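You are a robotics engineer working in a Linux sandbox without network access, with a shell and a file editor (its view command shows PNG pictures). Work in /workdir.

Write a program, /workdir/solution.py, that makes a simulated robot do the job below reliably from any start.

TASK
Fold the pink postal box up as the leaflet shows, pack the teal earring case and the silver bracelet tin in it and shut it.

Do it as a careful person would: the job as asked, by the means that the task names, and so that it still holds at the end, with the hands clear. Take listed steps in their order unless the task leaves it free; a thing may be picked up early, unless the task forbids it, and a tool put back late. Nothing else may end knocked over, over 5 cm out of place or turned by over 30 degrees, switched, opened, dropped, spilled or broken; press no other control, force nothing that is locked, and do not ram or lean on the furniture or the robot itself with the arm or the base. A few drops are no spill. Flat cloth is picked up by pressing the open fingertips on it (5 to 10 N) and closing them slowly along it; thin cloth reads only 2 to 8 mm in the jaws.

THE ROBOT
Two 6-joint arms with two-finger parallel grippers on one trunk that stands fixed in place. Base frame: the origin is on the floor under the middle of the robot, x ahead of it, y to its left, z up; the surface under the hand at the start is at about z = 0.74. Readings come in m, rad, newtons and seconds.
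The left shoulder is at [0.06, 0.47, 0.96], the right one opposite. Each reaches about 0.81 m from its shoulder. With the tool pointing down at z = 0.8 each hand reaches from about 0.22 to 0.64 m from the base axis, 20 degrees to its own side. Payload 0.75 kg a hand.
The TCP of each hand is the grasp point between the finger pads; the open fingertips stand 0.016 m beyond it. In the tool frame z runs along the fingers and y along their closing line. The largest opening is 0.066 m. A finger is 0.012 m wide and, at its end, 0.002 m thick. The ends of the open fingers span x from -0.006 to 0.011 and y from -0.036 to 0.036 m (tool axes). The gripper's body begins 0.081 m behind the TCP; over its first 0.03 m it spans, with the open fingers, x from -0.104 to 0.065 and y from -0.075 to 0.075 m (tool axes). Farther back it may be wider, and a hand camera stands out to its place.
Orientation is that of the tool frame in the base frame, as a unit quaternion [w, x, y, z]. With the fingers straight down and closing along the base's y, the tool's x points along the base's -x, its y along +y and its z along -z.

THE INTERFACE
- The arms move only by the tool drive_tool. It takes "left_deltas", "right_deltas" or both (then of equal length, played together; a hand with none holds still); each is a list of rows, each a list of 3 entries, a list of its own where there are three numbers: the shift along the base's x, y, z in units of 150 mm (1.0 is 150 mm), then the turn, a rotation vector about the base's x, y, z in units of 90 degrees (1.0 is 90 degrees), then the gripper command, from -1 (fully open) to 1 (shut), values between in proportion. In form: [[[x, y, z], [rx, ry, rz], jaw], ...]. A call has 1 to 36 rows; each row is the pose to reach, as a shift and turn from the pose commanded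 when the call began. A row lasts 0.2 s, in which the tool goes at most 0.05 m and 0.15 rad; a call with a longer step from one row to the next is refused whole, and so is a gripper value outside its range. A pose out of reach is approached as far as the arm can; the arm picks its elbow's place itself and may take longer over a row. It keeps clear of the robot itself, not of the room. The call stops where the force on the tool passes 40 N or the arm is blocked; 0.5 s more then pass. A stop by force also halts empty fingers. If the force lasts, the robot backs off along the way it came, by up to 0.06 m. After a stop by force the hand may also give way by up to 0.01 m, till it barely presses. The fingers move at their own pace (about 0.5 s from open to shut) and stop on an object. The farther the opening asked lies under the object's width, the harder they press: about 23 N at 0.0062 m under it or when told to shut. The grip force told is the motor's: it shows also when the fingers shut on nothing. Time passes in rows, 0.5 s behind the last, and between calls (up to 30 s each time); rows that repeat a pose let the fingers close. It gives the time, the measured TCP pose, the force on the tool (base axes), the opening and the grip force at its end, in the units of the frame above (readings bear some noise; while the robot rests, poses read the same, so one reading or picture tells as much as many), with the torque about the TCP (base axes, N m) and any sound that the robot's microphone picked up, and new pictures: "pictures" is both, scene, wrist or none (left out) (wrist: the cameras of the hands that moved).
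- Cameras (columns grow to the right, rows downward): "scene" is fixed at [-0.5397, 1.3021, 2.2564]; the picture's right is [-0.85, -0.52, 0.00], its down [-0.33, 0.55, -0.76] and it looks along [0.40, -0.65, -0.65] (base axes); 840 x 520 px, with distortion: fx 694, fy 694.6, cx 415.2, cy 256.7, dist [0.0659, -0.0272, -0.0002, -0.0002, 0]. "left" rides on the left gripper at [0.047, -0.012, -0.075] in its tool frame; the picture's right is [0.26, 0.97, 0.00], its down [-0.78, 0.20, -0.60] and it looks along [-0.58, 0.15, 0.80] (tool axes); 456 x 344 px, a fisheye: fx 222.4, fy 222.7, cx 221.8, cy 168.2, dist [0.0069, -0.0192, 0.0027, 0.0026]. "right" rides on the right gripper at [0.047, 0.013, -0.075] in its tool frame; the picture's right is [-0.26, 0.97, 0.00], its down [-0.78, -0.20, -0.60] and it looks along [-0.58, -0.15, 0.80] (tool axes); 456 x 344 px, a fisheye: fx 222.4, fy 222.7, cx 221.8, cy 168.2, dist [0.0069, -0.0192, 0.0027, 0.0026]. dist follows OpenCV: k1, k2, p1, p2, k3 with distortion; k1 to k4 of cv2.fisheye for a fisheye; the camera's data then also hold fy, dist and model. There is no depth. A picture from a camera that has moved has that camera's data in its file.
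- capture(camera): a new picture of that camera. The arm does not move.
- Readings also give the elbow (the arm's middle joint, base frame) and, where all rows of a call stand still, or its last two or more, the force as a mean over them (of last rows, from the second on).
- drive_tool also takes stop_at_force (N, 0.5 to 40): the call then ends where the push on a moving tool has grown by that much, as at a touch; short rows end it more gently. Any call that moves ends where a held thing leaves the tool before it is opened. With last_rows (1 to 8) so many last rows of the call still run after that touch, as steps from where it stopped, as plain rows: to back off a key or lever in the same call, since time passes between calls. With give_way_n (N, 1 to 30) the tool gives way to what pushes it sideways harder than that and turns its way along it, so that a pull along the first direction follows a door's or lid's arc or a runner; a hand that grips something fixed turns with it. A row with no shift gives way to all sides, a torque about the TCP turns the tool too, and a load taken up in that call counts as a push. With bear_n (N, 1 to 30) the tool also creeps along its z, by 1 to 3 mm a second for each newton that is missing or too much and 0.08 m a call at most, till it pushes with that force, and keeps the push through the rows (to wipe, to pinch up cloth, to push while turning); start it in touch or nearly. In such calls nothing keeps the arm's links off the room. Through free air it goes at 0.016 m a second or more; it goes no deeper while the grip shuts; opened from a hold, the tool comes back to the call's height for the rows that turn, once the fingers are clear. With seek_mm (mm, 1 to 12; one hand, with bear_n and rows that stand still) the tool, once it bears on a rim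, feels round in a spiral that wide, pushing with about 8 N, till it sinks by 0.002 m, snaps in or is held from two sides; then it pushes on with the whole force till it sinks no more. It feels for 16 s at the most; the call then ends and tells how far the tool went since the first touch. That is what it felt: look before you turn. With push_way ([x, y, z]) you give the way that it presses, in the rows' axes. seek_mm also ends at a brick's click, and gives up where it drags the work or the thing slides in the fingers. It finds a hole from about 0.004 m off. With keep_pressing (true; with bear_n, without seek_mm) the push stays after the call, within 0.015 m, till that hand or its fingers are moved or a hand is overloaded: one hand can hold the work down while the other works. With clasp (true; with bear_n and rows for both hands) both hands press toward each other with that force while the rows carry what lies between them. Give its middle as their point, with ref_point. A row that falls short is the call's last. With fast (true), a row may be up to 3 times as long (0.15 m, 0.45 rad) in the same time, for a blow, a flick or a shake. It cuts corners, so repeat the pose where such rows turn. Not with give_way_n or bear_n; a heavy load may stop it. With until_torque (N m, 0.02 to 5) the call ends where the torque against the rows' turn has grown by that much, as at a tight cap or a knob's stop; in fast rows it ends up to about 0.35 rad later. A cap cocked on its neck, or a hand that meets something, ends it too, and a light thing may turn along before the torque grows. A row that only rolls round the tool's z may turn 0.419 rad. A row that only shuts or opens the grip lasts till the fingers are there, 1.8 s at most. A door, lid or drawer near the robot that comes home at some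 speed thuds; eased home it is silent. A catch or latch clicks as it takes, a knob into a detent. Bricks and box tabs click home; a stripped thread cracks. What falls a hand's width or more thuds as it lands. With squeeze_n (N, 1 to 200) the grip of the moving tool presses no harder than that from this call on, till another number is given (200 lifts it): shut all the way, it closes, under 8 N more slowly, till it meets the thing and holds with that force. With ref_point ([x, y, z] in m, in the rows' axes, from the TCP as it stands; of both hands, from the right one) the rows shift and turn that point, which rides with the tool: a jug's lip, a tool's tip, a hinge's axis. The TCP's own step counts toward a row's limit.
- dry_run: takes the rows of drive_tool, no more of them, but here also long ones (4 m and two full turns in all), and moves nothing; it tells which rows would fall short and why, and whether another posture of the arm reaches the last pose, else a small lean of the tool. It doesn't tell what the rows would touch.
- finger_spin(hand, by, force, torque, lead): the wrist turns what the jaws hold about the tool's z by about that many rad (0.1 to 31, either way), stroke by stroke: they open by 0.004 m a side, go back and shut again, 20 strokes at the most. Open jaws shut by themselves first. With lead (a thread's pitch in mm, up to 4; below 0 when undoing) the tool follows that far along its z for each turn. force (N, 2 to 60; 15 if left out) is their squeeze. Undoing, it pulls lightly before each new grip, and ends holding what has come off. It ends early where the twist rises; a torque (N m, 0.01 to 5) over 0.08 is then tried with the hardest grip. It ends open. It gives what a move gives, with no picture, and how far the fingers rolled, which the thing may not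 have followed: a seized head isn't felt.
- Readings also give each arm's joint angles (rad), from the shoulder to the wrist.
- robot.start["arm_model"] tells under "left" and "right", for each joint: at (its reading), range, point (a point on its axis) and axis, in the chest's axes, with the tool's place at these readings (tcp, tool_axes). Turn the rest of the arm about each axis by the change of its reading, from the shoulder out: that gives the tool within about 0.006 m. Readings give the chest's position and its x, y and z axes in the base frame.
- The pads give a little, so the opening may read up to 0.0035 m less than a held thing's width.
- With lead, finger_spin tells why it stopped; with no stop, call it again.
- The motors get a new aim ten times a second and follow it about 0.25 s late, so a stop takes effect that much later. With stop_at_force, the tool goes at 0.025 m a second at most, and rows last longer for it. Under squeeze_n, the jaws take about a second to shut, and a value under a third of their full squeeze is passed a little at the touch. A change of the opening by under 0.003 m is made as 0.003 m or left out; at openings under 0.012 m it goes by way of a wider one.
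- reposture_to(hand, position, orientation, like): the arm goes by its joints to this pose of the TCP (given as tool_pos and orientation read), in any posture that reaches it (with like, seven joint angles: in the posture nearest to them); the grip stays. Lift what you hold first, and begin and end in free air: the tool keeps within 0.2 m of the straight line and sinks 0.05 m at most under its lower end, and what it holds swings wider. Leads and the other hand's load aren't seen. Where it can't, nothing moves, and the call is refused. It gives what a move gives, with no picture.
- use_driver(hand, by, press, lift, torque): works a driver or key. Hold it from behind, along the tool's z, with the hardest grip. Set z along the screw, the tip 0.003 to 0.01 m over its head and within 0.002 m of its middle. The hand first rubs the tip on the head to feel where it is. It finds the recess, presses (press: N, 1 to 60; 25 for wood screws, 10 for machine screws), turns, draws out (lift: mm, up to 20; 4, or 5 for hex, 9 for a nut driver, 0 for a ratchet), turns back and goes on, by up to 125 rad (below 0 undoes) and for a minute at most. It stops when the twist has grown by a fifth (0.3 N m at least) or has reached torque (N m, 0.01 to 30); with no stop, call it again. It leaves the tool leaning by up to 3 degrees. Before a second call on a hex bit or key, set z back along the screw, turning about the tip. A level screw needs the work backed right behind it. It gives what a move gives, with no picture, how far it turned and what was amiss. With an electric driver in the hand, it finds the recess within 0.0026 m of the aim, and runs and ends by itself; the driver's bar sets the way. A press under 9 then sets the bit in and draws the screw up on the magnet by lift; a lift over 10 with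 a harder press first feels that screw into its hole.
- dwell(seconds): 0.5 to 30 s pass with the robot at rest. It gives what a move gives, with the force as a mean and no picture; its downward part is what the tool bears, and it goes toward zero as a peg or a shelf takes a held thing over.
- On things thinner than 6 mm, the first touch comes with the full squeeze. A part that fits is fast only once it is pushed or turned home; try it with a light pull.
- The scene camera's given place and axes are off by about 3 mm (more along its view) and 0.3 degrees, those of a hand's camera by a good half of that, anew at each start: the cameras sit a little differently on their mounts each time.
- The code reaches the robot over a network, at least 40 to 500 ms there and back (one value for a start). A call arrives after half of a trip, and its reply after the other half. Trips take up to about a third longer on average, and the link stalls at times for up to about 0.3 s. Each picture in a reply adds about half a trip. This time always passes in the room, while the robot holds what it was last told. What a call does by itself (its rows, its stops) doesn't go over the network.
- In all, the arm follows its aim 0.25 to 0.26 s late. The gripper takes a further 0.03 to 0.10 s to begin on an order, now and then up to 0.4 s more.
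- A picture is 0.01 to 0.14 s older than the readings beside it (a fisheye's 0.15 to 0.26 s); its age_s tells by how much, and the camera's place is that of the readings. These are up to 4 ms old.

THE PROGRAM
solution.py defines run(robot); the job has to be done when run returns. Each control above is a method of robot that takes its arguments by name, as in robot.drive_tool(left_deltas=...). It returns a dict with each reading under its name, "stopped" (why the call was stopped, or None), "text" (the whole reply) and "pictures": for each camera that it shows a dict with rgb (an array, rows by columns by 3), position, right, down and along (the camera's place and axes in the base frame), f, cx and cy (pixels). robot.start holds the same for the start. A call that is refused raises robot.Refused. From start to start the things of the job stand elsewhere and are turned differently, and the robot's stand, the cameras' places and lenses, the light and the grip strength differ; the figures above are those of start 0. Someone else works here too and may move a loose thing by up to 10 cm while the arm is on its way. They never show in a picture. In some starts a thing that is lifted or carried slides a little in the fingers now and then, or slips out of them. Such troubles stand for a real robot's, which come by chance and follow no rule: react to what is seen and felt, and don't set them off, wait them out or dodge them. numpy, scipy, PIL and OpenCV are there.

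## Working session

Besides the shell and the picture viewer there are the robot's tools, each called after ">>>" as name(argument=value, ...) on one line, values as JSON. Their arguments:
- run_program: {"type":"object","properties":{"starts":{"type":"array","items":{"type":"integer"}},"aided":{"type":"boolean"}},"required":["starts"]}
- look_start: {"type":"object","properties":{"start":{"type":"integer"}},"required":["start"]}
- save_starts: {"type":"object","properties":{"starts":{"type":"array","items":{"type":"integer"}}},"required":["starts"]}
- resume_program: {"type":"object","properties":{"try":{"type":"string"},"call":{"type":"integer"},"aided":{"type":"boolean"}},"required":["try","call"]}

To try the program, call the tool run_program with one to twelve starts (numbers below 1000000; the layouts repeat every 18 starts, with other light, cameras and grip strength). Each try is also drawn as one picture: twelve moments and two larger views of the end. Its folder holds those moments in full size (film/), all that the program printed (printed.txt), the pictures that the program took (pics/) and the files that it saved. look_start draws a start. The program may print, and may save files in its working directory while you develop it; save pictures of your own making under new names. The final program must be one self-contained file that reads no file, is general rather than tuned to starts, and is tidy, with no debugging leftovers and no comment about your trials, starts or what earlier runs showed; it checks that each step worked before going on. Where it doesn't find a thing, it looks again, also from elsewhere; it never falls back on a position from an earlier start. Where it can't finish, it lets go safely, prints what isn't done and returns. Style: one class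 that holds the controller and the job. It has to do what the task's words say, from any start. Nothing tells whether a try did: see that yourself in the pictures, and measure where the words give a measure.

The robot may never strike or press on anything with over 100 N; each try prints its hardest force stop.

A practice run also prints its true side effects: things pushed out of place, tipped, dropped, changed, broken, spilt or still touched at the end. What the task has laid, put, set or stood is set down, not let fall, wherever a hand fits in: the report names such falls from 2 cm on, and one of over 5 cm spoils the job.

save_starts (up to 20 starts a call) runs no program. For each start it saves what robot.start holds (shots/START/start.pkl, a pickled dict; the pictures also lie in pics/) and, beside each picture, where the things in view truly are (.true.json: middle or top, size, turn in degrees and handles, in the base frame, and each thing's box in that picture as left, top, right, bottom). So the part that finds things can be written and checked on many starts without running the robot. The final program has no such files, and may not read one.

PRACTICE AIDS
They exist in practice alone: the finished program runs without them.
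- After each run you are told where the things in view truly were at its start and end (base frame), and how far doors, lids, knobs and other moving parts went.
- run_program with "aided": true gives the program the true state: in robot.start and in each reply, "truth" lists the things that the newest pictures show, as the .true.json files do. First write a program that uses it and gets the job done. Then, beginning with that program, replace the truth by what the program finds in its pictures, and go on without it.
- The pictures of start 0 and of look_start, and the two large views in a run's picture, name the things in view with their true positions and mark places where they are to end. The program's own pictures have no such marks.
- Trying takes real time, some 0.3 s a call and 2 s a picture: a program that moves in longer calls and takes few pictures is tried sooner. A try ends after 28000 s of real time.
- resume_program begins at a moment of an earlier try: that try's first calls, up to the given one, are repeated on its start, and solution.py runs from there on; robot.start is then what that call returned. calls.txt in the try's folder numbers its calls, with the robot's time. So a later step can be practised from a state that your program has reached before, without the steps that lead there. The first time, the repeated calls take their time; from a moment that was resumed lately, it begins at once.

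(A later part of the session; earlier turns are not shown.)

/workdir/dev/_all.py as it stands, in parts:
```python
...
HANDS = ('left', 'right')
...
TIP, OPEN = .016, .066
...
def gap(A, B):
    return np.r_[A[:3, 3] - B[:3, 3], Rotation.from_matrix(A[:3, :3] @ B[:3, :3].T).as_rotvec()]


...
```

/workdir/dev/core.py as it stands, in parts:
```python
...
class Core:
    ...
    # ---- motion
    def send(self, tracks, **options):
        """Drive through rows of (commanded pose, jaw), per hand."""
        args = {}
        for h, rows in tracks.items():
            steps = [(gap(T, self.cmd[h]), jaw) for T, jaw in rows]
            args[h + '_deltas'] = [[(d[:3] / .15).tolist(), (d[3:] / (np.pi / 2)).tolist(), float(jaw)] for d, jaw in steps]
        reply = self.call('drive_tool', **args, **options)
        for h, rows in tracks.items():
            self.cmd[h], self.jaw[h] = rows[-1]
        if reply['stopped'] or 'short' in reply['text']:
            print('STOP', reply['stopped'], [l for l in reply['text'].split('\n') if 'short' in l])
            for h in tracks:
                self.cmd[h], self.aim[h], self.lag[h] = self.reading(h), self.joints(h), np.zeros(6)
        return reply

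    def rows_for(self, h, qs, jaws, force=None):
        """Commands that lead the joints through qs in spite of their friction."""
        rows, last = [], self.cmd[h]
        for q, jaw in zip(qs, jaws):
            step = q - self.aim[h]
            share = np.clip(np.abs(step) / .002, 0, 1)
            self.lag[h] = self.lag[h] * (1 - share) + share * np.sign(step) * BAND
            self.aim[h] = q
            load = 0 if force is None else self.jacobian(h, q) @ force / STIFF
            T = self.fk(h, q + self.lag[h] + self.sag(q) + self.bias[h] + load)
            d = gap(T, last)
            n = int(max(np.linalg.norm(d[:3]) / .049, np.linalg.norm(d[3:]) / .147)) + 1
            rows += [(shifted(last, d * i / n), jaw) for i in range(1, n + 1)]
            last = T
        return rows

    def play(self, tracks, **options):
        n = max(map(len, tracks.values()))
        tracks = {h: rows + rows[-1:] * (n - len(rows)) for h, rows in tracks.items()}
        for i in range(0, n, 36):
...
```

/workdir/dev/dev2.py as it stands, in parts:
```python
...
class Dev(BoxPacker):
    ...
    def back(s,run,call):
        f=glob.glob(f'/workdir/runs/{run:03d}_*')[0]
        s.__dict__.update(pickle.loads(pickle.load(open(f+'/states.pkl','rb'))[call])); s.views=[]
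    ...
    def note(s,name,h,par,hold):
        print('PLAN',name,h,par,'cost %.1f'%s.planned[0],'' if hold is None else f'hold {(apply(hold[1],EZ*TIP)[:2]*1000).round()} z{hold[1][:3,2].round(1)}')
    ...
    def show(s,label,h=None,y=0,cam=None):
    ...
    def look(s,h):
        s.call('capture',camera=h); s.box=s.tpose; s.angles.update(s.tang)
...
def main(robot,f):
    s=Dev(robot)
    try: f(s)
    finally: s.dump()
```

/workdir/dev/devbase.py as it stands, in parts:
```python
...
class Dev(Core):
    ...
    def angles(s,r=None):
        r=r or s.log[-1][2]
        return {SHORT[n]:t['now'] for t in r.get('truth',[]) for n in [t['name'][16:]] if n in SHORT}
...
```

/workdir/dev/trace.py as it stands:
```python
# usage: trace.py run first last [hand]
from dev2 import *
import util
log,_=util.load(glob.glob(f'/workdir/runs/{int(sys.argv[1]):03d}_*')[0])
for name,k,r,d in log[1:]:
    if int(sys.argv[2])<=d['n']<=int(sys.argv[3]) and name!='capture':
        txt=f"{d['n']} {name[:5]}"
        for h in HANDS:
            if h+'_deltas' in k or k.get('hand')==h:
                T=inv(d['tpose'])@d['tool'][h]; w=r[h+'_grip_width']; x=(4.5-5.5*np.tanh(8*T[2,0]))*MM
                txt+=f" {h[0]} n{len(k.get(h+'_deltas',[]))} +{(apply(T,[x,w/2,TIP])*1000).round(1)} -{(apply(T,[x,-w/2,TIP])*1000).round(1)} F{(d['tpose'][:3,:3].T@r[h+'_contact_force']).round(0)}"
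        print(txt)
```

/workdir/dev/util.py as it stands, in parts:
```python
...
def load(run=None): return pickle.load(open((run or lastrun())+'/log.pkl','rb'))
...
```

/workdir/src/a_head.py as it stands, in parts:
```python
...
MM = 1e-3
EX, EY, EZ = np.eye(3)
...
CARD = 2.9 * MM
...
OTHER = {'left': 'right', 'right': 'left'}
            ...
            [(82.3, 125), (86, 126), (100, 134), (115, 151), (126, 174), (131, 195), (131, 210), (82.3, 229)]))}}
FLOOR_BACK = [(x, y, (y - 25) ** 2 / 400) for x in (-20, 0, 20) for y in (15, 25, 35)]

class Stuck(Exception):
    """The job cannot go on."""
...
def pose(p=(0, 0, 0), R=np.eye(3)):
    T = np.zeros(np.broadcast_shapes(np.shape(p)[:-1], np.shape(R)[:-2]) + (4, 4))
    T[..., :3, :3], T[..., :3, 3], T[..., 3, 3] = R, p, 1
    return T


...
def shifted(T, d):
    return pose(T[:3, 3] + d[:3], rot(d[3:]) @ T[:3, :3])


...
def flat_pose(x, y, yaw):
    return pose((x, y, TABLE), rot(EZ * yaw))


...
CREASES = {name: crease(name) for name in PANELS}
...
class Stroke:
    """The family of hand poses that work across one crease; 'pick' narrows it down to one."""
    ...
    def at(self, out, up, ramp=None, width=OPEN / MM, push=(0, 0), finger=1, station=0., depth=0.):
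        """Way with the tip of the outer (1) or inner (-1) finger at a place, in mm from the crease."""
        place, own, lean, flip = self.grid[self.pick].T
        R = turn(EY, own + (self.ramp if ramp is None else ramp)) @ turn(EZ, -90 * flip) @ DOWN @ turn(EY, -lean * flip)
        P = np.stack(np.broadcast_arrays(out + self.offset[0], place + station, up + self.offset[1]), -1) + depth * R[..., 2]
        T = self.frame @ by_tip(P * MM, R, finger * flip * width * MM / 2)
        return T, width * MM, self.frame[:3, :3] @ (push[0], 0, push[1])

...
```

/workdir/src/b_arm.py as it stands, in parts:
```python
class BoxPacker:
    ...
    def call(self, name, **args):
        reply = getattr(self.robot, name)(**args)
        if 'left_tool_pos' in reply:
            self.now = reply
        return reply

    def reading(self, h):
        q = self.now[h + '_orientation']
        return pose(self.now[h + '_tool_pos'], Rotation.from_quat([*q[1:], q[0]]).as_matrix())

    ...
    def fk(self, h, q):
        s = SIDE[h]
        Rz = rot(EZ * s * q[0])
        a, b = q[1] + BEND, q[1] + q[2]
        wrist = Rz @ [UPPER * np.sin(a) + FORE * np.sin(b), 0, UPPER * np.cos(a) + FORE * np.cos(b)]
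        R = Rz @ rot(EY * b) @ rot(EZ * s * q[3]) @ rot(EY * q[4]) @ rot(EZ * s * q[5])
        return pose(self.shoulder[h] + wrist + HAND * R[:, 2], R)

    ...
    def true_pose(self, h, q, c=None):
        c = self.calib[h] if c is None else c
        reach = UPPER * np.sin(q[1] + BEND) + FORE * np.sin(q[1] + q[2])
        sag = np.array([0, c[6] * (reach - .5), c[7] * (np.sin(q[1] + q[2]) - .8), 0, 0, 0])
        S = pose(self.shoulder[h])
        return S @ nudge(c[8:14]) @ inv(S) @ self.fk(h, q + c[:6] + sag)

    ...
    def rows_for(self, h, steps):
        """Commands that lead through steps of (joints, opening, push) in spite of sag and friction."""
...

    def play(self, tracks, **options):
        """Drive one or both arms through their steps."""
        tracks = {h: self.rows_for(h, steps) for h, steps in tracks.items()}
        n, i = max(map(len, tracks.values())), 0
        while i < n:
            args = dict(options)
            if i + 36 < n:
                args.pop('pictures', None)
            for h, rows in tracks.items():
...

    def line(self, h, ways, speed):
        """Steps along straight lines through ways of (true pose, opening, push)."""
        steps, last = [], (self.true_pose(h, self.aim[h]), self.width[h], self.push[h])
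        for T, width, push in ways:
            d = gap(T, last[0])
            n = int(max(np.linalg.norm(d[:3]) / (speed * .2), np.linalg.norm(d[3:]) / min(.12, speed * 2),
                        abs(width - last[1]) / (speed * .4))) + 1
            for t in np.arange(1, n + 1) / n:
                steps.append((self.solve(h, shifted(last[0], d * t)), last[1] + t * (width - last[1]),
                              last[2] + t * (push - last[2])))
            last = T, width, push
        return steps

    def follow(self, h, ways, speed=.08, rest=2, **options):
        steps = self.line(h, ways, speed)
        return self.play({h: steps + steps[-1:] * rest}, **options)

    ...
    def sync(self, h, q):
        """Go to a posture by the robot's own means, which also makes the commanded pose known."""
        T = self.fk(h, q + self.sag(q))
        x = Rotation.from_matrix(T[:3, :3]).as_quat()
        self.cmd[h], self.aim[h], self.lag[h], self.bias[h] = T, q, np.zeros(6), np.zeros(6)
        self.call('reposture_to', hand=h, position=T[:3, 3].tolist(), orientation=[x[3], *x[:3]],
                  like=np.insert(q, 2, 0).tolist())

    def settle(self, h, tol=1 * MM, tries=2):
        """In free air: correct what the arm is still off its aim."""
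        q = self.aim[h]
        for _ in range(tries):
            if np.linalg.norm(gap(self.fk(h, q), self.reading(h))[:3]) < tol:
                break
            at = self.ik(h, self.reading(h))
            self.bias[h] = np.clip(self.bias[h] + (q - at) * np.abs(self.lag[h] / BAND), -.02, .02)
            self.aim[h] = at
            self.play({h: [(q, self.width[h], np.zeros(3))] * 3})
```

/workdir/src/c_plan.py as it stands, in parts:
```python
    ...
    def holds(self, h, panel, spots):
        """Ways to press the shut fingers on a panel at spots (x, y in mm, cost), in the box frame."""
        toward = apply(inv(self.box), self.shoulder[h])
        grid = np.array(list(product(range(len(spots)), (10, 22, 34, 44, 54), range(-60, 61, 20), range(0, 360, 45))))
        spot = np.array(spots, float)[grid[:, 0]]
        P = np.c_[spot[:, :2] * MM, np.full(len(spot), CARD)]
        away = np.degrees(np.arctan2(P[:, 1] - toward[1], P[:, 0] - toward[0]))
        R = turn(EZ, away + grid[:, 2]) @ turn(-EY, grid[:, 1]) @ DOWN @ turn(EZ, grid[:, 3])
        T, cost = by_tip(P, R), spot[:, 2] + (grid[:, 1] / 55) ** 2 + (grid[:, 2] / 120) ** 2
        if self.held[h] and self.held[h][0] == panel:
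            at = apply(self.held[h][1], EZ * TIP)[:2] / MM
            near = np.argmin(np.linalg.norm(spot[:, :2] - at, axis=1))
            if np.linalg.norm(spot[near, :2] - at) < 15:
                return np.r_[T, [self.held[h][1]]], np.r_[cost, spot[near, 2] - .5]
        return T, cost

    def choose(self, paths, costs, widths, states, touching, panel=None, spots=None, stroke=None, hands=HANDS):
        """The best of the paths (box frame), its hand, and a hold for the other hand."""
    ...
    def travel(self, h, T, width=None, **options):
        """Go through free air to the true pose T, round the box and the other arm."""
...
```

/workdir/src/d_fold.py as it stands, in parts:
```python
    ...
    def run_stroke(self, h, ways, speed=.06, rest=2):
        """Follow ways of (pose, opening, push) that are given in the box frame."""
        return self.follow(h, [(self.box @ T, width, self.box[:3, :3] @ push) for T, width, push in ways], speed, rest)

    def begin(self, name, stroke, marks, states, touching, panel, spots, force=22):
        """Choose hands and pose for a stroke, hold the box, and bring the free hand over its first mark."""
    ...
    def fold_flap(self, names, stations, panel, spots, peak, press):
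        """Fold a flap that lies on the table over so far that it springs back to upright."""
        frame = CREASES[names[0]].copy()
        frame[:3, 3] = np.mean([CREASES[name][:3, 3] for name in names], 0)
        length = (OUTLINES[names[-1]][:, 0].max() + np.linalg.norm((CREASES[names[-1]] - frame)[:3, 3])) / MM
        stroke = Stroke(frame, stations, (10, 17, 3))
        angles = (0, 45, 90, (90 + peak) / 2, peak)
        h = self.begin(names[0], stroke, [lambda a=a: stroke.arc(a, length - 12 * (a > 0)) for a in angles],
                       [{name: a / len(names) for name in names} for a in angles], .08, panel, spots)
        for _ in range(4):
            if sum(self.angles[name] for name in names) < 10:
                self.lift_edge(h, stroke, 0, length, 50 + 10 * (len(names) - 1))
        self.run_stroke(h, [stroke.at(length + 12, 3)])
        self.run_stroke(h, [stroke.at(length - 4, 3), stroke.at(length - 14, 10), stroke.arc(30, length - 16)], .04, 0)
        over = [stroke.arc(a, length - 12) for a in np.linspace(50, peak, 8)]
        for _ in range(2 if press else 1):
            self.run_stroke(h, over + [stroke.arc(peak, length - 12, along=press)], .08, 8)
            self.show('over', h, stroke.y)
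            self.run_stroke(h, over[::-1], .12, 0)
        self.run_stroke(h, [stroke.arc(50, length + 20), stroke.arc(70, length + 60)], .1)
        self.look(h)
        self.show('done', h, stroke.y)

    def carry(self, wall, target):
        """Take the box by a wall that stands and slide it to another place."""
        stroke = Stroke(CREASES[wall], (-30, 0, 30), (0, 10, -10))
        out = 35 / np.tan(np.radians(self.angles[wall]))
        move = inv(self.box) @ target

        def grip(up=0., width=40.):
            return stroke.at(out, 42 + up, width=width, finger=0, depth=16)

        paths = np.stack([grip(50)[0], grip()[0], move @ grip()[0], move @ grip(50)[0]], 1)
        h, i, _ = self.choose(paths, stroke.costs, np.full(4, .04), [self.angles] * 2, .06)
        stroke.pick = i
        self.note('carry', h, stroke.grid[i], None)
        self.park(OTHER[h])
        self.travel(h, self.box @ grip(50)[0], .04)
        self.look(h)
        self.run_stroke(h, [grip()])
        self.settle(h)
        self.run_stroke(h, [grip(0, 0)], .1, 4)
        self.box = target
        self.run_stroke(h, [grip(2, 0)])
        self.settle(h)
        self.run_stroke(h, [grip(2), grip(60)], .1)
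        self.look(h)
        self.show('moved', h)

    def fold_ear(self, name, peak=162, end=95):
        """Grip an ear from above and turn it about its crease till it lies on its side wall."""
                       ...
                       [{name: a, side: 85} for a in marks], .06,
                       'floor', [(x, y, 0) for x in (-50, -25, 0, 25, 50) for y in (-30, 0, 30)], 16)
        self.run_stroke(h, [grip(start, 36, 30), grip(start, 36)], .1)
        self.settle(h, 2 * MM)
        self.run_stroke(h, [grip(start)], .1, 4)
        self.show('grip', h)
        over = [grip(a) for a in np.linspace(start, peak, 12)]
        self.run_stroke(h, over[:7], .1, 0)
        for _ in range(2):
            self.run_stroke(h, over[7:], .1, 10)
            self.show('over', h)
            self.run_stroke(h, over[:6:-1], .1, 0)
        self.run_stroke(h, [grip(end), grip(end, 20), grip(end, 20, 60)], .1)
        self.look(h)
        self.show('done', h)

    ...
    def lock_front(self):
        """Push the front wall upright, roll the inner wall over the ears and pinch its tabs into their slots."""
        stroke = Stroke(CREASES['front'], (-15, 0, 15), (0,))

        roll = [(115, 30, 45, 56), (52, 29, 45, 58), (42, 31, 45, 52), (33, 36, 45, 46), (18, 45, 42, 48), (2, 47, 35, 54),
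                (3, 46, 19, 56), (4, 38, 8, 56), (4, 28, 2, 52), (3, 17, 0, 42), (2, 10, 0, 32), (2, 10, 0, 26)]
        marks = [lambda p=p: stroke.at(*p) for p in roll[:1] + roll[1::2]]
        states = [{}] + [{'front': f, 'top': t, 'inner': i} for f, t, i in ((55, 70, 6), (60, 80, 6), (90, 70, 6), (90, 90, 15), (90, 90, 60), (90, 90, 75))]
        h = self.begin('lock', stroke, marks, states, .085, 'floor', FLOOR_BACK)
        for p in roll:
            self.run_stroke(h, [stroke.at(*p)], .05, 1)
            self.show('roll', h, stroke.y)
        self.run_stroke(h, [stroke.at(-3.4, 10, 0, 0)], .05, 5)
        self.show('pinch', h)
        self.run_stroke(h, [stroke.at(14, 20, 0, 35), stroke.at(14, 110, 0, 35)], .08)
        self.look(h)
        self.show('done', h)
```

```bash
cd /workdir
python - <<'E'
p='src/d_fold.py'; t=open(p).read()
t=t.replace("""        self.run_stroke(h, [stroke.at(-3.4, 10, 0, 0)], .05, 5)
        self.show('pinch', h)
""","""        for _ in range(2):
            self.run_stroke(h, [stroke.at(4, 5, 0, 28)], .05)
            self.settle(h)
            self.run_stroke(h, [stroke.at(-3.4, 5, 0, 0)], .05, 5)
            self.show('pinch', h)
""")
t=t.replace("out = 35 / np.tan(np.radians(self.angles[wall]))","out = -3.4 if wall == 'front' else 35 / np.tan(np.radians(self.angles[wall]))")
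t+='''    def raise_back(self):
        """Grip the lid's flap and pull lid and back wall upright by it."""
        stroke = Stroke(CREASES['back'], (-30, 0, 30), (0,))
        flap = self.angles['flap']

        def grip(back, width=0., up=0.):
            a, bent = np.radians(back), flap + 10 - back / 3
            return stroke.at(171.3 * np.cos(a), 171.3 * np.sin(a), 90 - back - bent, width, finger=0, depth=-16 - up)

        h = self.begin('back', stroke, [lambda: grip(0, 40), lambda: grip(30), lambda: grip(60), lambda: grip(90)],
                       [{'back': a} for a in (0, 30, 60, 90)], .06, 'top', WALL_TOP)
        self.run_stroke(h, [grip(0, 40, 45), grip(0, 40)], .1)
        self.settle(h, 2 * MM)
        self.run_stroke(h, [grip(0)], .1, 4)
        self.show('grip', h)
        self.run_stroke(h, [grip(a) for a in np.linspace(0, 90, 10)], .08, 8)
        self.show('up', h)
        self.run_stroke(h, [grip(a) for a in np.linspace(80, 45, 5)], .08, 0)
        self.run_stroke(h, [grip(45, 30), grip(45, 30, 70)], .1)
        self.look(h)
        self.show('done', h)

    def shut(self):
        """One hand pushes the lid over and backs the box; the other tucks the flap in behind the front wall."""
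        stroke = Stroke(CREASES['back'], (-20, 0, 20), (0,))

        def push(back, lid, s, ramp=45., width=64.):
            a, b = np.radians(back), np.radians(back + lid)
            return stroke.at(58 * np.cos(a) + s * np.cos(b) + 2 * np.sin(b), 58 * np.sin(a) + s * np.sin(b) - 2 * np.cos(b),
                             ramp, width, finger=-1)

        start = self.angles['back']
        path = [(start - 10, self.angles['lid'], 95), (65, 0, 95), (80, 0, 85), (90, 0, 75), (90, 15, 62), (90, 30, 54), (90, 52, 50)]
        h = self.begin('shut', stroke, [lambda p=p: push(*p) for p in path],
                       [{}] + [{'back': p[0], 'lid': p[1]} for p in path[1:]], .1, 'top', WALL_TOP)
        for p in path:
            self.run_stroke(h, [push(*p)], .08, 1)
            self.show('push', h, -stroke.y)
        self.settle(h)
        g = OTHER[h]
        self.held[g] = None
        T = self.true_pose(g, self.aim[g])
        away = self.box[:3, :3] @ (0, -.06, .01)
        self.follow(g, [(pose(T[:3, 3] + d, T[:3, :3]), 0., np.zeros(3)) for d in (EZ * .002, EZ * .006, away, away + EZ * .09)])
        self.look(g)
        self.show('left', g)
        tuck = Stroke(CREASES['front'], (-20, 0, 20), (35, 25, 45))

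        def finger(lid, flap, radius=38.):
            a, b = np.radians(90 - lid), np.radians(90 - lid - flap)
            return tuck.at(-123 + 113.3 * np.cos(a) + radius * np.cos(b) - 3.5 * np.sin(b),
                           58 + 113.3 * np.sin(a) + radius * np.sin(b) + 3.5 * np.cos(b), width=0)

        lid = self.angles['lid']
        marks = [(lid, 20), (lid, 50), (lid, 80), (lid, 100), (lid, 60 + 110 - lid), (64, 116, 32), (72, 108, 24)]
        ways = [finger(*m) for m in marks]
        _, tuck.pick, _ = self.choose(np.stack([w[0] for w in ways], 1), tuck.costs, np.zeros(len(ways)),
                                      [{**self.angles, 'lid': m[0], 'flap': max(m[1], self.angles['flap'])} for m in marks], .03, hands=(g,))
        self.note('tuck', g, tuck.grid[tuck.pick], None)
        self.travel(g, self.box @ finger(*marks[0])[0], 0.)
        for m in marks[1:5]:
            self.run_stroke(g, [finger(*m)], .06, 1)
            self.show('tuck', g)
        for m, lid, ramp, width in ((marks[5], 64, 38, 61), (marks[6], 72, 32, 60)):
            a, b = [self.line(k, [(self.box @ w[0], w[1], w[2])], .02) for k, w in ((h, push(90, lid, 50, ramp, width)), (g, finger(*m)))]
            self.play({h: a + a[-1:] * 2, g: b + b[-1:] * 2})
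            self.show('both', g)
        self.run_stroke(g, [tuck.at(20, 90, width=0), tuck.at(30, 150, width=0)], .08)
        self.show('out', g)
        self.run_stroke(h, [push(90, 82, 50, 25, 58), push(90, 92, 50, 19, 58)], .04, 4)
        self.show('shut', h, -stroke.y)
        self.run_stroke(h, [stroke.at(-40, 100, 19, 58, finger=-1), stroke.at(-20, 160, 19, 58, finger=-1)], .06)
        self.show('free', h, -stroke.y)

'''
open(p,'w').write(t)
p='src/a_head.py'; t=open(p).read()
t=t.replace("FLOOR_BACK = ","WALL_TOP = [(x, -56, 0) for x in (-40, -20, 0, 20, 40)]\nFLOOR_BACK = ")
open(p,'w').write(t)
p='src/c_plan.py'; t=open(p).read()
t=t.replace("np.full(len(spot), CARD)]","np.full(len(spot), CARD + .058 * (panel == 'top'))]")
open(p,'w').write(t)
E
cat > solution.py <<'E'
import sys; sys.path.insert(0,'/workdir/dev')
from dev2 import *
def job(s):
    s.back(39,282); h='left'
    st=Stroke(CREASES['front'],(15,),(0,),(0,)); st.pick=0
    s.run_stroke(h,[st.at(14,8,0,35),st.at(14,110,0,35)],.08); s.look(h); s.show('free',h)
    s.carry('front',flat_pose(.39,-.01,np.pi))
    s.fold_ear('back ear+')
    s.carry('front',flat_pose(.38,.15,np.pi))
    for k,n in ((1,'wing+'),(-1,'wing-')):
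        s.fold_flap((n,),(26*k,),'lid',[(-k*x,y,0) for x in (-10,20,50) for y in (140,160,180,200,220)],160,4)
    s.fold_flap(('flap',),(-30,-15,0,15,30),'lid',[(x,y,0) for x in (-30,0,30) for y in (135,150,165)],105,0)
    s.raise_back()
def run(robot): main(robot,job)
E
```

```text
(no output)
```

>>> resume_program(try="039_start3", call=282, aided=true)

```text
start 3: the program crashed; ended at 1019 s after 330 calls; force stops 0; side effects: post box lid is still touched; picture: runs/040_start3/film.png
truly, at the start (base frame, m): pink postal box middle [0.387, 0.05, 0.741], turned 160.0 degrees; teal earring case middle [0.391, -0.354, 0.757], turned 170.0 degrees; pink postal box inside top [0.387, 0.048, 0.743], turned 160.0 degrees; silver bracelet tin middle [0.366, -0.441, 0.757], turned 164.0 degrees; pink postal box back wall middle [0.356, -0.035, 0.741], turned to -0.0 degrees (shut 90.0, open 0.0); grey order pad middle [0.378, -0.398, 0.744], turned 164.0 degrees; pink postal box right side middle [0.279, 0.09, 0.741], turned to -0.0 degrees (shut 90.0, open 0.0); pink postal box right back ear middle [0.248, 0.008, 0.741], turned to 0.0 degrees (shut 90.0, open 0.0); pink postal box front wall middle [0.419, 0.135, 0.741], turned to -0.0 degrees (shut 90.0, open 0.0); pink postal box left side middle [0.496, 0.01, 0.741], turned to -0.0 degrees (shut 90.0, open 0.0); pink postal box lid flap middle [0.298, -0.191, 0.741], turned to -0.0 degrees (shut 90.0, open 0.0); pink postal box lid middle [0.326, -0.115, 0.741], turned to -0.0 degrees (shut 90.0, open 0.0); pink postal box right front ear middle [0.309, 0.172, 0.741], turned to -0.0 degrees (shut 90.0, open 0.0); pink postal box left back ear middle [0.465, -0.072, 0.741], turned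 to 0.0 degrees (shut 90.0, open 0.0); pink postal box wall top middle [0.43, 0.165, 0.741], turned to -0.0 degrees (shut 90.0, open 0.0); pink postal box left lid wing middle [0.421, -0.154, 0.741], turned to 0.0 degrees (shut 90.0, open 0.0)
truly, at the end (base frame, m): pink postal box middle [0.383, 0.163, 0.742], turned -179.0 degrees; teal earring case middle [0.389, -0.357, 0.757], turned 171.0 degrees; pink postal box inside top [0.383, 0.161, 0.743], turned -179.0 degrees; silver bracelet tin middle [0.365, -0.443, 0.757], turned 165.0 degrees; pink postal box lid middle [0.385, -0.014, 0.741], turned to 0.0 degrees (shut 90.0, open 0.0); pink postal box right lid wing middle [0.283, -0.018, 0.742], turned to 0.6 degrees (shut 90.0, open 0.0); pink postal box back wall middle [0.384, 0.072, 0.741], turned to -0.0 degrees (shut 90.0, open 0.0); pink postal box right back ear middle [0.308, 0.076, 0.771], turned to 20.8 degrees (shut 90.0, open 0.0); pink postal box lid flap middle [0.386, -0.094, 0.742], turned to 0.3 degrees (shut 90.0, open 0.0); pink postal box left back ear middle [0.441, 0.102, 0.771], turned to 83.4 degrees (shut 90.0, open 0.0); pink postal box left lid wing middle [0.488, -0.015, 0.742], turned to 0.5 degrees (shut 90.0, open 0.0); pink postal box right side middle [0.296, 0.162, 0.771], turned to 89.1 degrees (shut 90.0, open 0.0); pink postal box left side middle [0.47, 0.164, 0.771], turned to 89.1 degrees (shut 90.0, open 0.0); pink postal box inner wall middle [0.382, 0.217, 0.771], turned to 90.8 degrees (shut 90.0, open 0.0); pink postal box right front ear middle [0.325, 0.22, 0.771], turned to 89.6 degrees (shut 90.0, open 0.0); pink postal box front wall middle [0.382, 0.225, 0.771], turned to 89.5 degrees (shut 90.0, open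 0.0)
truly, parts that move: pink postal box back wall turns from 90 (shut) to 0 (open) degrees: -0 at the start, -0.8 to 2.5 on the way, -0 at the end; pink postal box right side turns from 90 (shut) to 0 (open) degrees: -0 at the start, -0 to 89.8 on the way, 89.1 at the end; pink postal box right back ear turns from 90 (shut) to 0 (open) degrees: 0 at the start, 0 to 21.2 on the way, 20.8 at the end; pink postal box front wall turns from 90 (shut) to 0 (open) degrees: -0 at the start, -0 to 89.9 on the way, 89.5 at the end; pink postal box left side turns from 90 (shut) to 0 (open) degrees: -0 at the start, -0 to 89.8 on the way, 89.1 at the end; pink postal box lid flap turns from 90 (shut) to 0 (open) degrees: -0 at the start, -0 to 0.4 on the way, 0.3 at the end; pink postal box lid turns from 90 (shut) to 0 (open) degrees: -0 at the start, -0.1 to 0.3 on the way, 0 at the end; pink postal box right front ear turns from 90 (shut) to 0 (open) degrees: -0 at the start, -0 to 89.6 on the way, 89.6 at the end
.9 190.6  58. ] F[-0. -0. -1.] w66
done  #429 box 0,0,-0.0  | r [112.6 185.2 152.8] F[ 1. -1. -1.] w66
PLAN wing- right [-26.  10. -45.  -1.] cost 0.9 hold [-24. 137.] z[-0.1  0.1 -1. ]
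free  #451 box 0,0,-0.0  | r [-164.1  197.4   60.7] F[10.  7.  0.] w66
free  #470 box 0,0,-0.0  | r [-165.4  197.1   62.3] F[4. 2. 0.] w66
free  #489 box 0,0,0.0  | r [-164.3  197.2   62.5] F[10.  7.  1.] w66
free  #508 box 0,0,-0.0  | r [-165.4  196.5   75. ] F[10.  5.  0.] w66
over  #512 box 0,0,-0.0  | r [-56.6 201.7  54.2] F[6. 6. 0.] w66
over  #515 box -1,-3,0.4  | r [-52.  204.9  52.3] F[ 1.  2. -2.] w66
done  #519 box 0,0,0.0  | r [-120.8  204.5  146.3] F[ 4.  2. -4.] w66
PLAN flap right [30. 17. 15.  1.] cost 6.4 hold [ 29. 164.] z[-0.4 -0.  -0.9]
free  #547 box 0,0,-0.0  | r [-47.  285.8  75.8] F[-9. -7. -2.] w66
free  #566 box 0,0,0.0  | r [-45.1 286.4  77.5] F[-0. -1. -2.] w66
free  #585 box 0,0,0.0  | r [-46.1 288.9  80.6] F[ 3.  2. -1.] w66
free  #604 box 0,0,0.0  | r [-44.6 285.9  80.8] F[-1. -2. -1.] w66
over  #608 box -0,0,-0.0  | r [-48.6 207.2  92.1] F[ 5.  7. -1.] w66
done  #612 box 0,0,0.0  | r [-49.9 254.4 156.4] F[-5. -2. -1.] w66
Traceback (most recent call last):
  File "solution.py", line 14, in run
    def run(robot): main(robot,job)
                    ~~~~^^^^^^^^^^^
  File "/workdir/dev/dev2.py", line 101, in main
    try: f(s)
         ~^^^
  File "solution.py", line 13, in job
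    s.raise_back()
    ~~~~~~~~~~~~^^
  File "/workdir/dev/_all.py", line 727, in raise_back
    h = self.begin('back', stroke, [lambda: grip(0, 40), lambda: grip(30), lambda: grip(60), lambda: grip(90)],
  File "/workdir/dev/_all.py", line 554, in begin
    h, i, hold = self.choose(np.stack([way[0] for way in ways], 1), stroke.costs, np.array([way[1] for way in ways]),
                 ~~~~~~~~~~~^^^^^^^^^^^^^^^^^^^^^^^^^^^^^^^^^^^^^^^^^^^^^^^^^^^^^^^^^^^^^^^^^^^^^^^^^^^^^^^^^^^^^^^^^
  File "/workdir/dev/_all.py", line 486, in choose
    raise Stuck('no way for the hands to get at the box')
dev2.Stuck: no way for the hands to get at the box
```

```bash
cd /workdir; cut -c1-220 runs/040_start3/printed.txt | head -32; cd dev; python trace.py 40 352 372
```

```text
free  #285 box 0,0,0.0 s+=89 eB+=21 front=90 s-=89 eF+=90 eB-=84 top=86 inner=94 eF-=90 | l [ 12.4 -56.8 112.3] F[ 1. -1. -2.] w35
PLAN carry left [0. 0. 0. 1.] cost 0.0 
moved #299 box 0,0,0.0 top=87 inner=92 | l [ -0.7 -57.   86.3] F[-7.  8. -1.] w41
PLAN back ear+ right [ 0.  0. 16.  1.] cost 3.6 hold [-50.   1.] z[ 0.   0.4 -0.9]
grip  #312 box 0,-0,0.0  | r [75.3 67.4 63.5] F[ 1.  2. -1.] w0
over  #315 box 0,-1,0.0  | r [77.2 15.1 64. ] F[-0. -1. -0.] w0
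over  #318 box 0,-1,0.0  | r [78.  14.4 63.1] F[-2. -3. -1.] w0
done  #322 box 0,0,0.0  | r [ 63.9  35.2 124.5] F[-1. -2. -1.] w20
PLAN carry left [0. 0. 0. 1.] cost 0.0 
moved #334 box 0,0,0.0 top=88 | l [ -0.8 -58.2  88. ] F[ 0. -0. -2.] w41
PLAN wing+ right [26.  3. 45. -1.] cost 5.2 hold [-24. 137.] z[-0.1  0.1 -1. ]
free  #361 box 0,0,-0.0  | r [145.  195.7  72.4] F[ 1.  3. -2.] w66
free  #380 box 0,0,0.0  | r [145.6 195.   72.4] F[ 1.  4. -0.] w66
free  #399 box 0,0,-0.0 inner=91 | r [146.1 192.6  74. ] F[-0.  0.  0.] w66
free  #418 box 0,0,-0.0  | r [144.3 193.   75. ] F[0. 0. 1.] w66
over  #422 box -0,-0,-0.0  | r [ 40.3 190.2  56.7] F[-2. -2. -3.] w66
over  #425 box -0,-0,-0.0  | r [ 41.9 190.6  58. ] F[-0. -0. -1.] w66
done  #429 box 0,0,-0.0  | r [112.6 185.2 152.8] F[ 1. -1. -1.] w66
PLAN wing- right [-26.  10. -45.  -1.] cost 0.9 hold [-24. 137.] z[-0.1  0.1 -1. ]
free  #451 box 0,0,-0.0  | r [-164.1  197.4   60.7] F[10.  7.  0.] w66
free  #470 box 0,0,-0.0  | r [-165.4  197.1   62.3] F[4. 2. 0.] w66
free  #489 box 0,0,0.0  | r [-164.3  197.2   62.5] F[10.  7.  1.] w66
free  #508 box 0,0,-0.0  | r [-165.4  196.5   75. ] F[10.  5.  0.] w66
over  #512 box 0,0,-0.0  | r [-56.6 201.7  54.2] F[6. 6. 0.] w66
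over  #515 box -1,-3,0.4  | r [-52.  204.9  52.3] F[ 1.  2. -2.] w66
done  #519 box 0,0,0.0  | r [-120.8  204.5  146.3] F[ 4.  2. -4.] w66
PLAN flap right [30. 17. 15.  1.] cost 6.4 hold [ 29. 164.] z[-0.4 -0.  -0.9]
free  #547 box 0,0,-0.0  | r [-47.  285.8  75.8] F[-9. -7. -2.] w66
free  #566 box 0,0,0.0  | r [-45.1 286.4  77.5] F[-0. -1. -2.] w66
free  #585 box 0,0,0.0  | r [-46.1 288.9  80.6] F[ 3.  2. -1.] w66
free  #604 box 0,0,0.0  | r [-44.6 285.9  80.8] F[-1. -2. -1.] w66
over  #608 box -0,0,-0.0  | r [-48.6 207.2  92.1] F[ 5.  7. -1.] w66
352 drive r n2 +[ 81.3 202.4  24.9] -[147.1 206.   22.8] F[-4. -5. -5.]
353 drive r n2 +[ 82.8 202.4  24.9] -[148.6 205.9  22.8] F[-4. -4. -6.]
354 drive r n2 +[ 85.5 203.1  24.7] -[151.3 206.6  22.7] F[-4. -4. -5.]
355 drive r n12 +[ 47.3 200.9  46.1] -[113.2 200.   43. ] F[-2. -3. -0.]
356 drive r n4 +[ 48.3 202.4  44.5] -[114.1 202.6  40.9] F[-0. -0. -1.]
357 drive r n4 +[ 48.4 205.8  41.7] -[114.2 205.5  38.2] F[ 0. -0. -0.]
358 drive r n10 +[ 28.  199.4  78.5] -[ 93.8 199.6  74.5] F[ 2. -0. -4.]
359 drive r n8 +[ 79.2 193.1  75.1] -[145.  195.7  72.4] F[ 1.  3. -2.]
362 drive r n6 +[ 57.6 190.1  39.8] -[123.4 192.7  37. ] F[-1. -0. -1.]
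363 drive r n3 +[ 58.3 190.6  39.2] -[124.1 193.2  36.8] F[-1. -2. -1.]
364 drive r n3 +[ 58.  190.9  39. ] -[123.8 193.4  36.6] F[ 0. -0. -0.]
365 drive r n6 +[ 60.9 197.8  15.3] -[126.6 201.3  12.7] F[-2. -2. -2.]
366 drive r n5 +[ 71.6 200.7  24.4] -[137.3 204.1  22.1] F[-3. -5. -6.]
367 drive r n2 +[ 73.9 201.5  24.6] -[139.7 205.2  22.3] F[-4. -5. -6.]
368 drive r n2 +[ 75.3 202.1  23.9] -[141.  205.5  21.8] F[-5. -5. -6.]
369 drive r n2 +[ 77.7 202.1  24.4] -[143.5 205.4  22.2] F[-4. -2. -4.]
370 drive r n2 +[ 80.  201.8  23.9] -[145.8 205.2  21.9] F[-5. -5. -5.]
371 drive r n2 +[ 81.6 202.3  23.9] -[147.4 205.8  21.9] F[-5. -5. -5.]
372 drive r n2 +[ 84.  202.3  23.5] -[149.8 205.7  21.5] F[-5. -5. -5.]
```

```bash
cd /workdir
python - <<'E'
p='src/b_arm.py'; t=open(p).read()
a=t.index("    def play("); b=t.index("    def line(")
t=t[:a]+'''    def send(self, tracks, **options):
        """One call that plays rows of (commanded pose, opening)."""
        for h, rows in tracks.items():
            deltas = [(gap(T, self.cmd[h]), width) for T, width in rows]
            options[h + '_deltas'] = [[(d[:3] / .15).tolist(), (d[3:] / (np.pi / 2)).tolist(),
                                       float(np.clip(1 - 2 * width / OPEN, -1, 1))] for d, width in deltas]
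            self.cmd[h], self.width[h] = rows[-1]
        reply = self.call('drive_tool', **options)
        if reply['stopped']:
            self.cmd = {h: self.reading(h) for h in HANDS}
        return reply

    def play(self, tracks, **options):
        """Drive one or both arms through their steps."""
        tracks = {h: self.rows_for(h, steps) for h, steps in tracks.items()}
        while True:
            n = min(36, max(map(len, tracks.values())))
            idle = {h: [(self.cmd[h], self.width[h])] for h in HANDS if h not in tracks}
            last = all(len(rows) <= n for rows in tracks.values())
            reply = self.send({h: (rows + rows[-1:] * n)[:n] for h, rows in tracks.items()}, **(options if last else {}))
            stopped = reply['stopped'] or ''
            if 'left the tool' in stopped and not self.load:
                row = int(re.search(r'row (\\d+)', stopped)[1])
                tracks = {h: rows[min(row, len(rows)) - 1:] for h, rows in {**tracks, **idle}.items()}
                tracks = {h: [(shifted(self.cmd[h], gap(rows[0][0], self.cmd[h]) / 2), rows[0][1])] + rows
                          for h, rows in tracks.items()}
            elif stopped or 'short' in reply['text']:
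                raise Stuck(stopped or 'the arm fell short')
            elif last:
                return reply
            else:
                tracks = {h: rows[n:] or rows[-1:] for h, rows in tracks.items()}

'''+t[b:]
t=t.replace("""            self.play({h: [(q, self.width[h], np.zeros(3))] * 3})
""","""            self.play({h: [(q, self.width[h], np.zeros(3))] * 3})
        if np.linalg.norm(gap(self.fk(h, q), self.reading(h))[:3]) > 8 * MM:
            raise Stuck('the hand does not get to its place')
""")
open(p,'w').write(t)
p='src/d_fold.py'; t=open(p).read()
t=t.replace("""        self.run_stroke(h, [stroke.at(length + 12, 3)])
""","""        if sum(self.angles[name] for name in names) < 10:
            raise Stuck('the flap does not come up')
        self.run_stroke(h, [stroke.at(length + 12, 3)])
""")
open(p,'w').write(t)
p='dev/dev2.py'; t=open(p).read()
t=t.replace("""    try: f(s)
""","""    try: f(s)
    except Stuck as e:
        import traceback; print('STUCK',s.ncall,e,[(x.name,x.lineno) for x in traceback.extract_tb(e.__traceback__)[2:]])
""")
open(p,'w').write(t)
E
cat > solution.py <<'E'
import sys; sys.path.insert(0,'/workdir/dev')
from dev2 import *
def job(s):
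    s.back(40,299); s.sync('right',s.aim['right'])
    s.fold_ear('back ear+')
    s.carry('front',flat_pose(.38,.13,np.pi))
    for k,n in ((1,'wing+'),(-1,'wing-')):
        s.fold_flap((n,),(26*k,),'lid',[(-k*x,y,0) for x in (-10,20,50) for y in (140,160,180,200,220)],160,4)
    s.fold_flap(('flap',),(-30,-15,0,15,30),'lid',[(x,y,0) for x in (-30,0,30) for y in (135,150,165)],105,0)
    s.raise_back()
def run(robot): main(robot,job)
E
```

```text
(no output)
```

>>> resume_program(try="040_start3", call=299, aided=true)

```text
start 3: the program ran to its end; ended at 532 s after 5 calls; force stops 0; side effects: none; picture: runs/041_start3/film.png
truly, at the start (base frame, m): pink postal box middle [0.387, 0.05, 0.741], turned 160.0 degrees; teal earring case middle [0.391, -0.354, 0.757], turned 170.0 degrees; pink postal box inside top [0.387, 0.048, 0.743], turned 160.0 degrees; silver bracelet tin middle [0.366, -0.441, 0.757], turned 164.0 degrees; pink postal box back wall middle [0.356, -0.035, 0.741], turned to -0.0 degrees (shut 90.0, open 0.0); grey order pad middle [0.378, -0.398, 0.744], turned 164.0 degrees; pink postal box right side middle [0.279, 0.09, 0.741], turned to -0.0 degrees (shut 90.0, open 0.0); pink postal box right back ear middle [0.248, 0.008, 0.741], turned to 0.0 degrees (shut 90.0, open 0.0); pink postal box front wall middle [0.419, 0.135, 0.741], turned to -0.0 degrees (shut 90.0, open 0.0); pink postal box left side middle [0.496, 0.01, 0.741], turned to -0.0 degrees (shut 90.0, open 0.0); pink postal box lid flap middle [0.298, -0.191, 0.741], turned to -0.0 degrees (shut 90.0, open 0.0); pink postal box lid middle [0.326, -0.115, 0.741], turned to -0.0 degrees (shut 90.0, open 0.0); pink postal box right front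 ear middle [0.309, 0.172, 0.741], turned to -0.0 degrees (shut 90.0, open 0.0); pink postal box left back ear middle [0.465, -0.072, 0.741], turned to 0.0 degrees (shut 90.0, open 0.0); pink postal box wall top middle [0.43, 0.165, 0.741], turned to -0.0 degrees (shut 90.0, open 0.0); pink postal box left lid wing middle [0.421, -0.154, 0.741], turned to 0.0 degrees (shut 90.0, open 0.0)
truly, at the end (base frame, m): pink postal box middle [0.39, -0.01, 0.742], turned 180.0 degrees; teal earring case middle [0.389, -0.357, 0.757], turned 171.0 degrees; pink postal box inside top [0.39, -0.012, 0.743], turned 180.0 degrees; silver bracelet tin middle [0.365, -0.443, 0.757], turned 165.0 degrees; pink postal box left side middle [0.477, -0.01, 0.771], turned to 89.1 degrees (shut 90.0, open 0.0); pink postal box left back ear middle [0.448, -0.072, 0.771], turned to 83.7 degrees (shut 90.0, open 0.0); pink postal box inner wall middle [0.39, 0.044, 0.771], turned to 92.1 degrees (shut 90.0, open 0.0); pink postal box front wall middle [0.39, 0.051, 0.771], turned to 89.5 degrees (shut 90.0, open 0.0); pink postal box wall top middle [0.39, 0.048, 0.8], turned to 87.1 degrees (shut 90.0, open 0.0); pink postal box back wall middle [0.39, -0.101, 0.742], turned to -0.1 degrees (shut 90.0, open 0.0); pink postal box right front ear middle [0.333, 0.048, 0.771], turned to 89.6 degrees (shut 90.0, open 0.0); pink postal box right side middle [0.304, -0.01, 0.771], turned to 89.2 degrees (shut 90.0, open 0.0); pink postal box right back ear middle [0.314, -0.096, 0.771], turned to 21.2 degrees (shut 90.0, open 0.0); pink postal box left lid wing middle [0.493, -0.19, 0.742], turned to 0.7 degrees (shut 90.0, open 0.0); pink postal box lid middle [0.39, -0.187, 0.742], turned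 to 0.3 degrees (shut 90.0, open 0.0); pink postal box right lid wing middle [0.288, -0.19, 0.742], turned to 0.8 degrees (shut 90.0, open 0.0)
truly, parts that move: pink postal box back wall turns from 90 (shut) to 0 (open) degrees: -0 at the start, -0.8 to -0 on the way, -0.1 at the end; pink postal box right side turns from 90 (shut) to 0 (open) degrees: -0 at the start, -0 to 89.2 on the way, 89.2 at the end; pink postal box right back ear turns from 90 (shut) to 0 (open) degrees: 0 at the start, 0 to 21.2 on the way, 21.2 at the end; pink postal box front wall turns from 90 (shut) to 0 (open) degrees: -0 at the start, -0 to 89.9 on the way, 89.5 at the end; pink postal box left side turns from 90 (shut) to 0 (open) degrees: -0 at the start, -0 to 89.1 on the way, 89.1 at the end; pink postal box lid flap turns from 90 (shut) to 0 (open) degrees: -0 at the start, -0 to 0.1 on the way, 0.1 at the end; pink postal box lid turns from 90 (shut) to 0 (open) degrees: -0 at the start, -0 to 0.3 on the way, 0.3 at the end; pink postal box right front ear turns from 90 (shut) to 0 (open) degrees: -0 at the start, -0 to 89.6 on the way, 89.6 at the end
PLAN back ear+ right [ 0.  0. 16.  1.] cost 3.6 hold [-50.   1.] z[ 0.   0.4 -0.9]
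STUCK 304 the hand does not get to its place [('fold_ear', 664), ('begin', 560), ('hold', 536), ('settle', 381)]
```

```bash
cd /workdir/dev; python trace.py 41 1 400; python trace.py 40 283 310; python - <<'E'
from dev2 import *
import util
log,_=util.load(glob.glob('/workdir/runs/041_*')[0]); S=pickle.load(open(glob.glob('/workdir/runs/041_*')[0]+'/states.pkl','rb'))
for n in S:
    d=pickle.loads(S[n]); e=[e for e in log[1:] if e[3]['n']==n][0]
    print(n,'aim-q',(d['aim']['left']-e[3]['q']['left'])*1000,'bias',d['bias']['left']*1000,'lag',d['lag']['left']*1000)
E
```

```text
300 repos r n0 +[ 42.6 383.3 272.5] -[ 42.6 383.3 272.5] F[-5. -3.  2.]
301 drive l n18 +[-51.2   1.4  82.8] -[-51.2   1.4  82.8] F[ 3. -3.  0.]
302 drive l n7 +[-48.8  -1.3   8.3] -[-48.8  -1.3   8.3] F[ 3. -3. -0.]
303 drive l n3 +[-56.5  -0.9  13.9] -[-56.5  -0.9  13.9] F[ 3. -3. -2.]
304 drive l n3 +[-57.    0.5  16.9] -[-57.    0.5  16.9] F[-0. -1. -2.]
283 drive l n11 +[ 12.5 -74.1 112.3] -[ 12.3 -39.4 112.4] F[ 1. -1. -2.]
286 drive r n8 +[  7.4   4.4 120.7] -[  7.4   4.4 120.7] F[ 0.  2. -5.]
287 drive r n25 +[  3.7 414.8 314.4] -[  3.7 414.8 314.4] F[0. 0. 1.]
288 drive l n4 +[ -1.4 -77.7  79.5] -[ -1.3 -37.9  79.5] F[ 1. -2. -1.]
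290 drive l n7 +[ -0.9 -79.2  28.5] -[ -0.7 -39.4  28.5] F[ 0. -0. -1.]
291 drive l n3 +[ -0.3 -77.8  28.9] -[ -0.4 -38.   28.8] F[ 4. -5.  0.]
292 drive l n3 +[  1.4 -78.5  27.2] -[  1.4 -38.7  27.1] F[ 4. -4.  1.]
293 drive l n5 +[  0.5 -61.9  27. ] -[  0.5 -53.3  27.1] F[ 3. -3.  1.]
294 drive l n7 +[  0.9 -62.3  30. ] -[  0.9 -53.7  30. ] F[-0.  1. -0.]
295 drive l n3 +[  0.6 -62.1  27. ] -[  0.5 -53.5  27. ] F[ 4. -4.  0.]
296 drive l n3 +[  0.7 -62.4  31.1] -[  0.7 -53.8  31.1] F[ 2. -2. -0.]
297 drive l n6 +[ -0.6 -77.3  86.3] -[ -0.8 -36.7  86.3] F[-7.  8. -1.]
300 drive l n18 +[-50.6   1.4  82.2] -[-50.6   1.4  82.2] F[ 2. -2.  0.]
301 drive l n7 +[-48.6  -1.2   8.8] -[-48.6  -1.2   8.8] F[ 5. -6.  0.]
302 drive l n3 +[-56.6   1.5  13.9] -[-56.6   1.5  13.9] F[-6.  6. -2.]
303 drive l n3 +[-57.    1.1  18.1] -[-57.    1.1  18.1] F[ 1. -1. -2.]
304 drive l n3 +[-57.5   1.2  13.1] -[-57.5   1.2  13.1] F[ 9. -9.  3.]
305 drive l n4 +[-54.1  -4.    0.4] -[-54.1  -4.    0.4] F[-4.  4.  6.]
306 drive r n18 +[ 54.7  57.3 146.9] -[ 82.5  68.6 145.5] F[-2. -2. -1.]
308 drive r n7 +[55.6 57.6 78.1] -[88.8 71.2 76.4] F[3. 7. 1.]
309 drive r n3 +[59.1 60.3 64.3] -[92.1 74.4 62.6] F[ 3.  5. -0.]
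310 drive r n3 +[58.8 61.4 63.4] -[91.7 75.6 61.6] F[ 3.  6. -0.]
300 aim-q [-0.4626 -7.7751 10.8257 -0.4866 -3.7696 -4.9731] bias [-0.2214 13.9869 12.0539  2.5464 -0.8921  3.3655] lag [ -1.9437 -13.      -9.3      0.2225   3.       4.2318]
301 aim-q [-11.299  -19.4861  47.1859  39.5621 -37.7298 -43.6153] bias [-0.2214 13.9869 12.0539  2.5464 -0.8921  3.3655] lag [-4.5 13.  -9.3  3.  -3.   4.5]
302 aim-q [ -9.5354 -13.6916  30.8082  47.7579 -35.287  -53.7501] bias [-0.2214 13.9869 12.0539  2.5464 -0.8921  3.3655] lag [-4.5   13.     1.477  3.    -3.    -4.5  ]
303 aim-q [  2.4646  -6.6916  28.8082  27.7579 -17.287  -27.7501] bias [-10.3991   0.4807  16.6423  20.     -20.     -20.    ] lag [ -4.5 -13.    9.3   3.   -3.   -4.5]
304 aim-q [ -0.5354  -1.6916  28.8082  33.7579 -14.287  -30.7501] bias [ -7.3911  -5.2064  20.      20.     -20.     -20.    ] lag [  4.5 -13.    9.3   3.   -3.   -4.5]
```

```bash
cd /workdir/dev; python - <<'E'
from dev2 import *
import util
b=BoxPacker.__new__(BoxPacker); b.shoulder={'left':np.array([.06,.47,.96]),'right':np.array([.06,-.47,.96])}
for run,lo,hi in ((37,222,226),(38,227,254),(39,255,282),(40,283,302)):
    f=glob.glob(f'/workdir/runs/0{run}_*')[0]
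    log,_=util.load(f); S=pickle.load(open(f+'/states.pkl','rb'))
    for e in log[1:]:
        n=e[3]['n']
        if lo<=n<=hi and 'left_deltas' in e[1]:
            d=pickle.loads(S[n]); b.now=e[2]
            print(n,(gap(d['cmd']['left'],b.reading('left'))*1000).round(0),end=' | ' if n%4 else '\n')
E
```

```text
223 [  4.  -0.  16. -22. -26.  -3.] | 224 [  3.  -4.  11. -22. -21.   2.]
227 [  4.  -1.   8. -12. -16.   2.] | 229 [  8.  -0.   6. -10. -18.  10.] | 231 [  3.  -7.   7. -14. -15.   3.] | 233 [  3.  -7.   7. -15. -15.   3.] | 235 [  5.  -9.  17. -29. -35.  -8.] | 237 [  5.  -9.  17. -29. -33.  -3.] | 239 [  0.  -8.   8. -17. -13.  -5.] | 241 [ -2.  -7.   5.  -8. -10. -11.] | 243 [-2. -5. -1. -7. -2. -4.] | 245 [-3. -3. -6.  1.  1. -5.] | 247 [  0.  -5.   6. -13. -11.  -5.] | 249 [ 0.  1.  1. -2. -3.  1.] | 251 [  2.  -0.   9. -14. -11.   8.] | 253 [ 1.  1.  2. -2. -2. -1.] | 255 [-1. -1.  0. -5. -4. -3.] | 256 [-2.  0. -2. -0.  4.  1.]
257 [-1. -0. -1.  1.  3. -1.] | 258 [ 0. -1.  1. -4. -3.  3.] | 260 [ 0.  1. -2.  1.  1.  8.]
262 [-0. -1.  2. -6. -3.  2.] | 263 [-1. -0.  0.  1.  1.  3.] | 264 [ 0. -1.  1. -4. -4.  5.]
265 [ 1. -2.  2. -7. -7.  4.] | 267 [ 1. -0.  1. -5. -5.  6.] | 269 [-1. -1.  1. -3. -5.  3.] | 270 [-3.  0. -1.  5.  7. -2.] | 271 [-0. -3.  1. -5. -4. -2.] | 272 [-1. -1.  1. -7. -4. -4.]
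274 [ 1. -1.  3. -5. -2.  8.] | 276 [-1. -2.  1. -7. -6. -4.]
277 [-1. -1.  1. -3.  0.  2.] | 278 [ 1. -1.  3. -7. -5. -2.] | 279 [ 0. -0.  2. -2. -2.  4.] | 281 [ 1. -1.  2. -7. -2.  6.] | 283 [-1.  0.  2. -5. -5.  3.] | 288 [-0. -1.  1. -6. -2.  2.]
290 [ 0. -2.  2. -9. -2.  5.] | 291 [ 0. -2.  1. -8. -4.  1.] | 292 [ 1. -2.  1. -8. -8. -0.]
293 [ 1. -1.  1. -2. -4.  2.] | 294 [-2.  1.  1. -2.  3.  3.] | 295 [ 0. -1.  4. -7. -2.  5.] | 296 [-0.  0.  2. -4. -1.  3.]
297 [-1.  1.  5. -6. -4. -0.] | 300 [  0.   1.   7. -43.  -6.  -5.]
301 [  2.  -2.   8. -43. -10.  -5.] | 302 [  2.  -0.  11. -44.  -6.  -5.] | 
```

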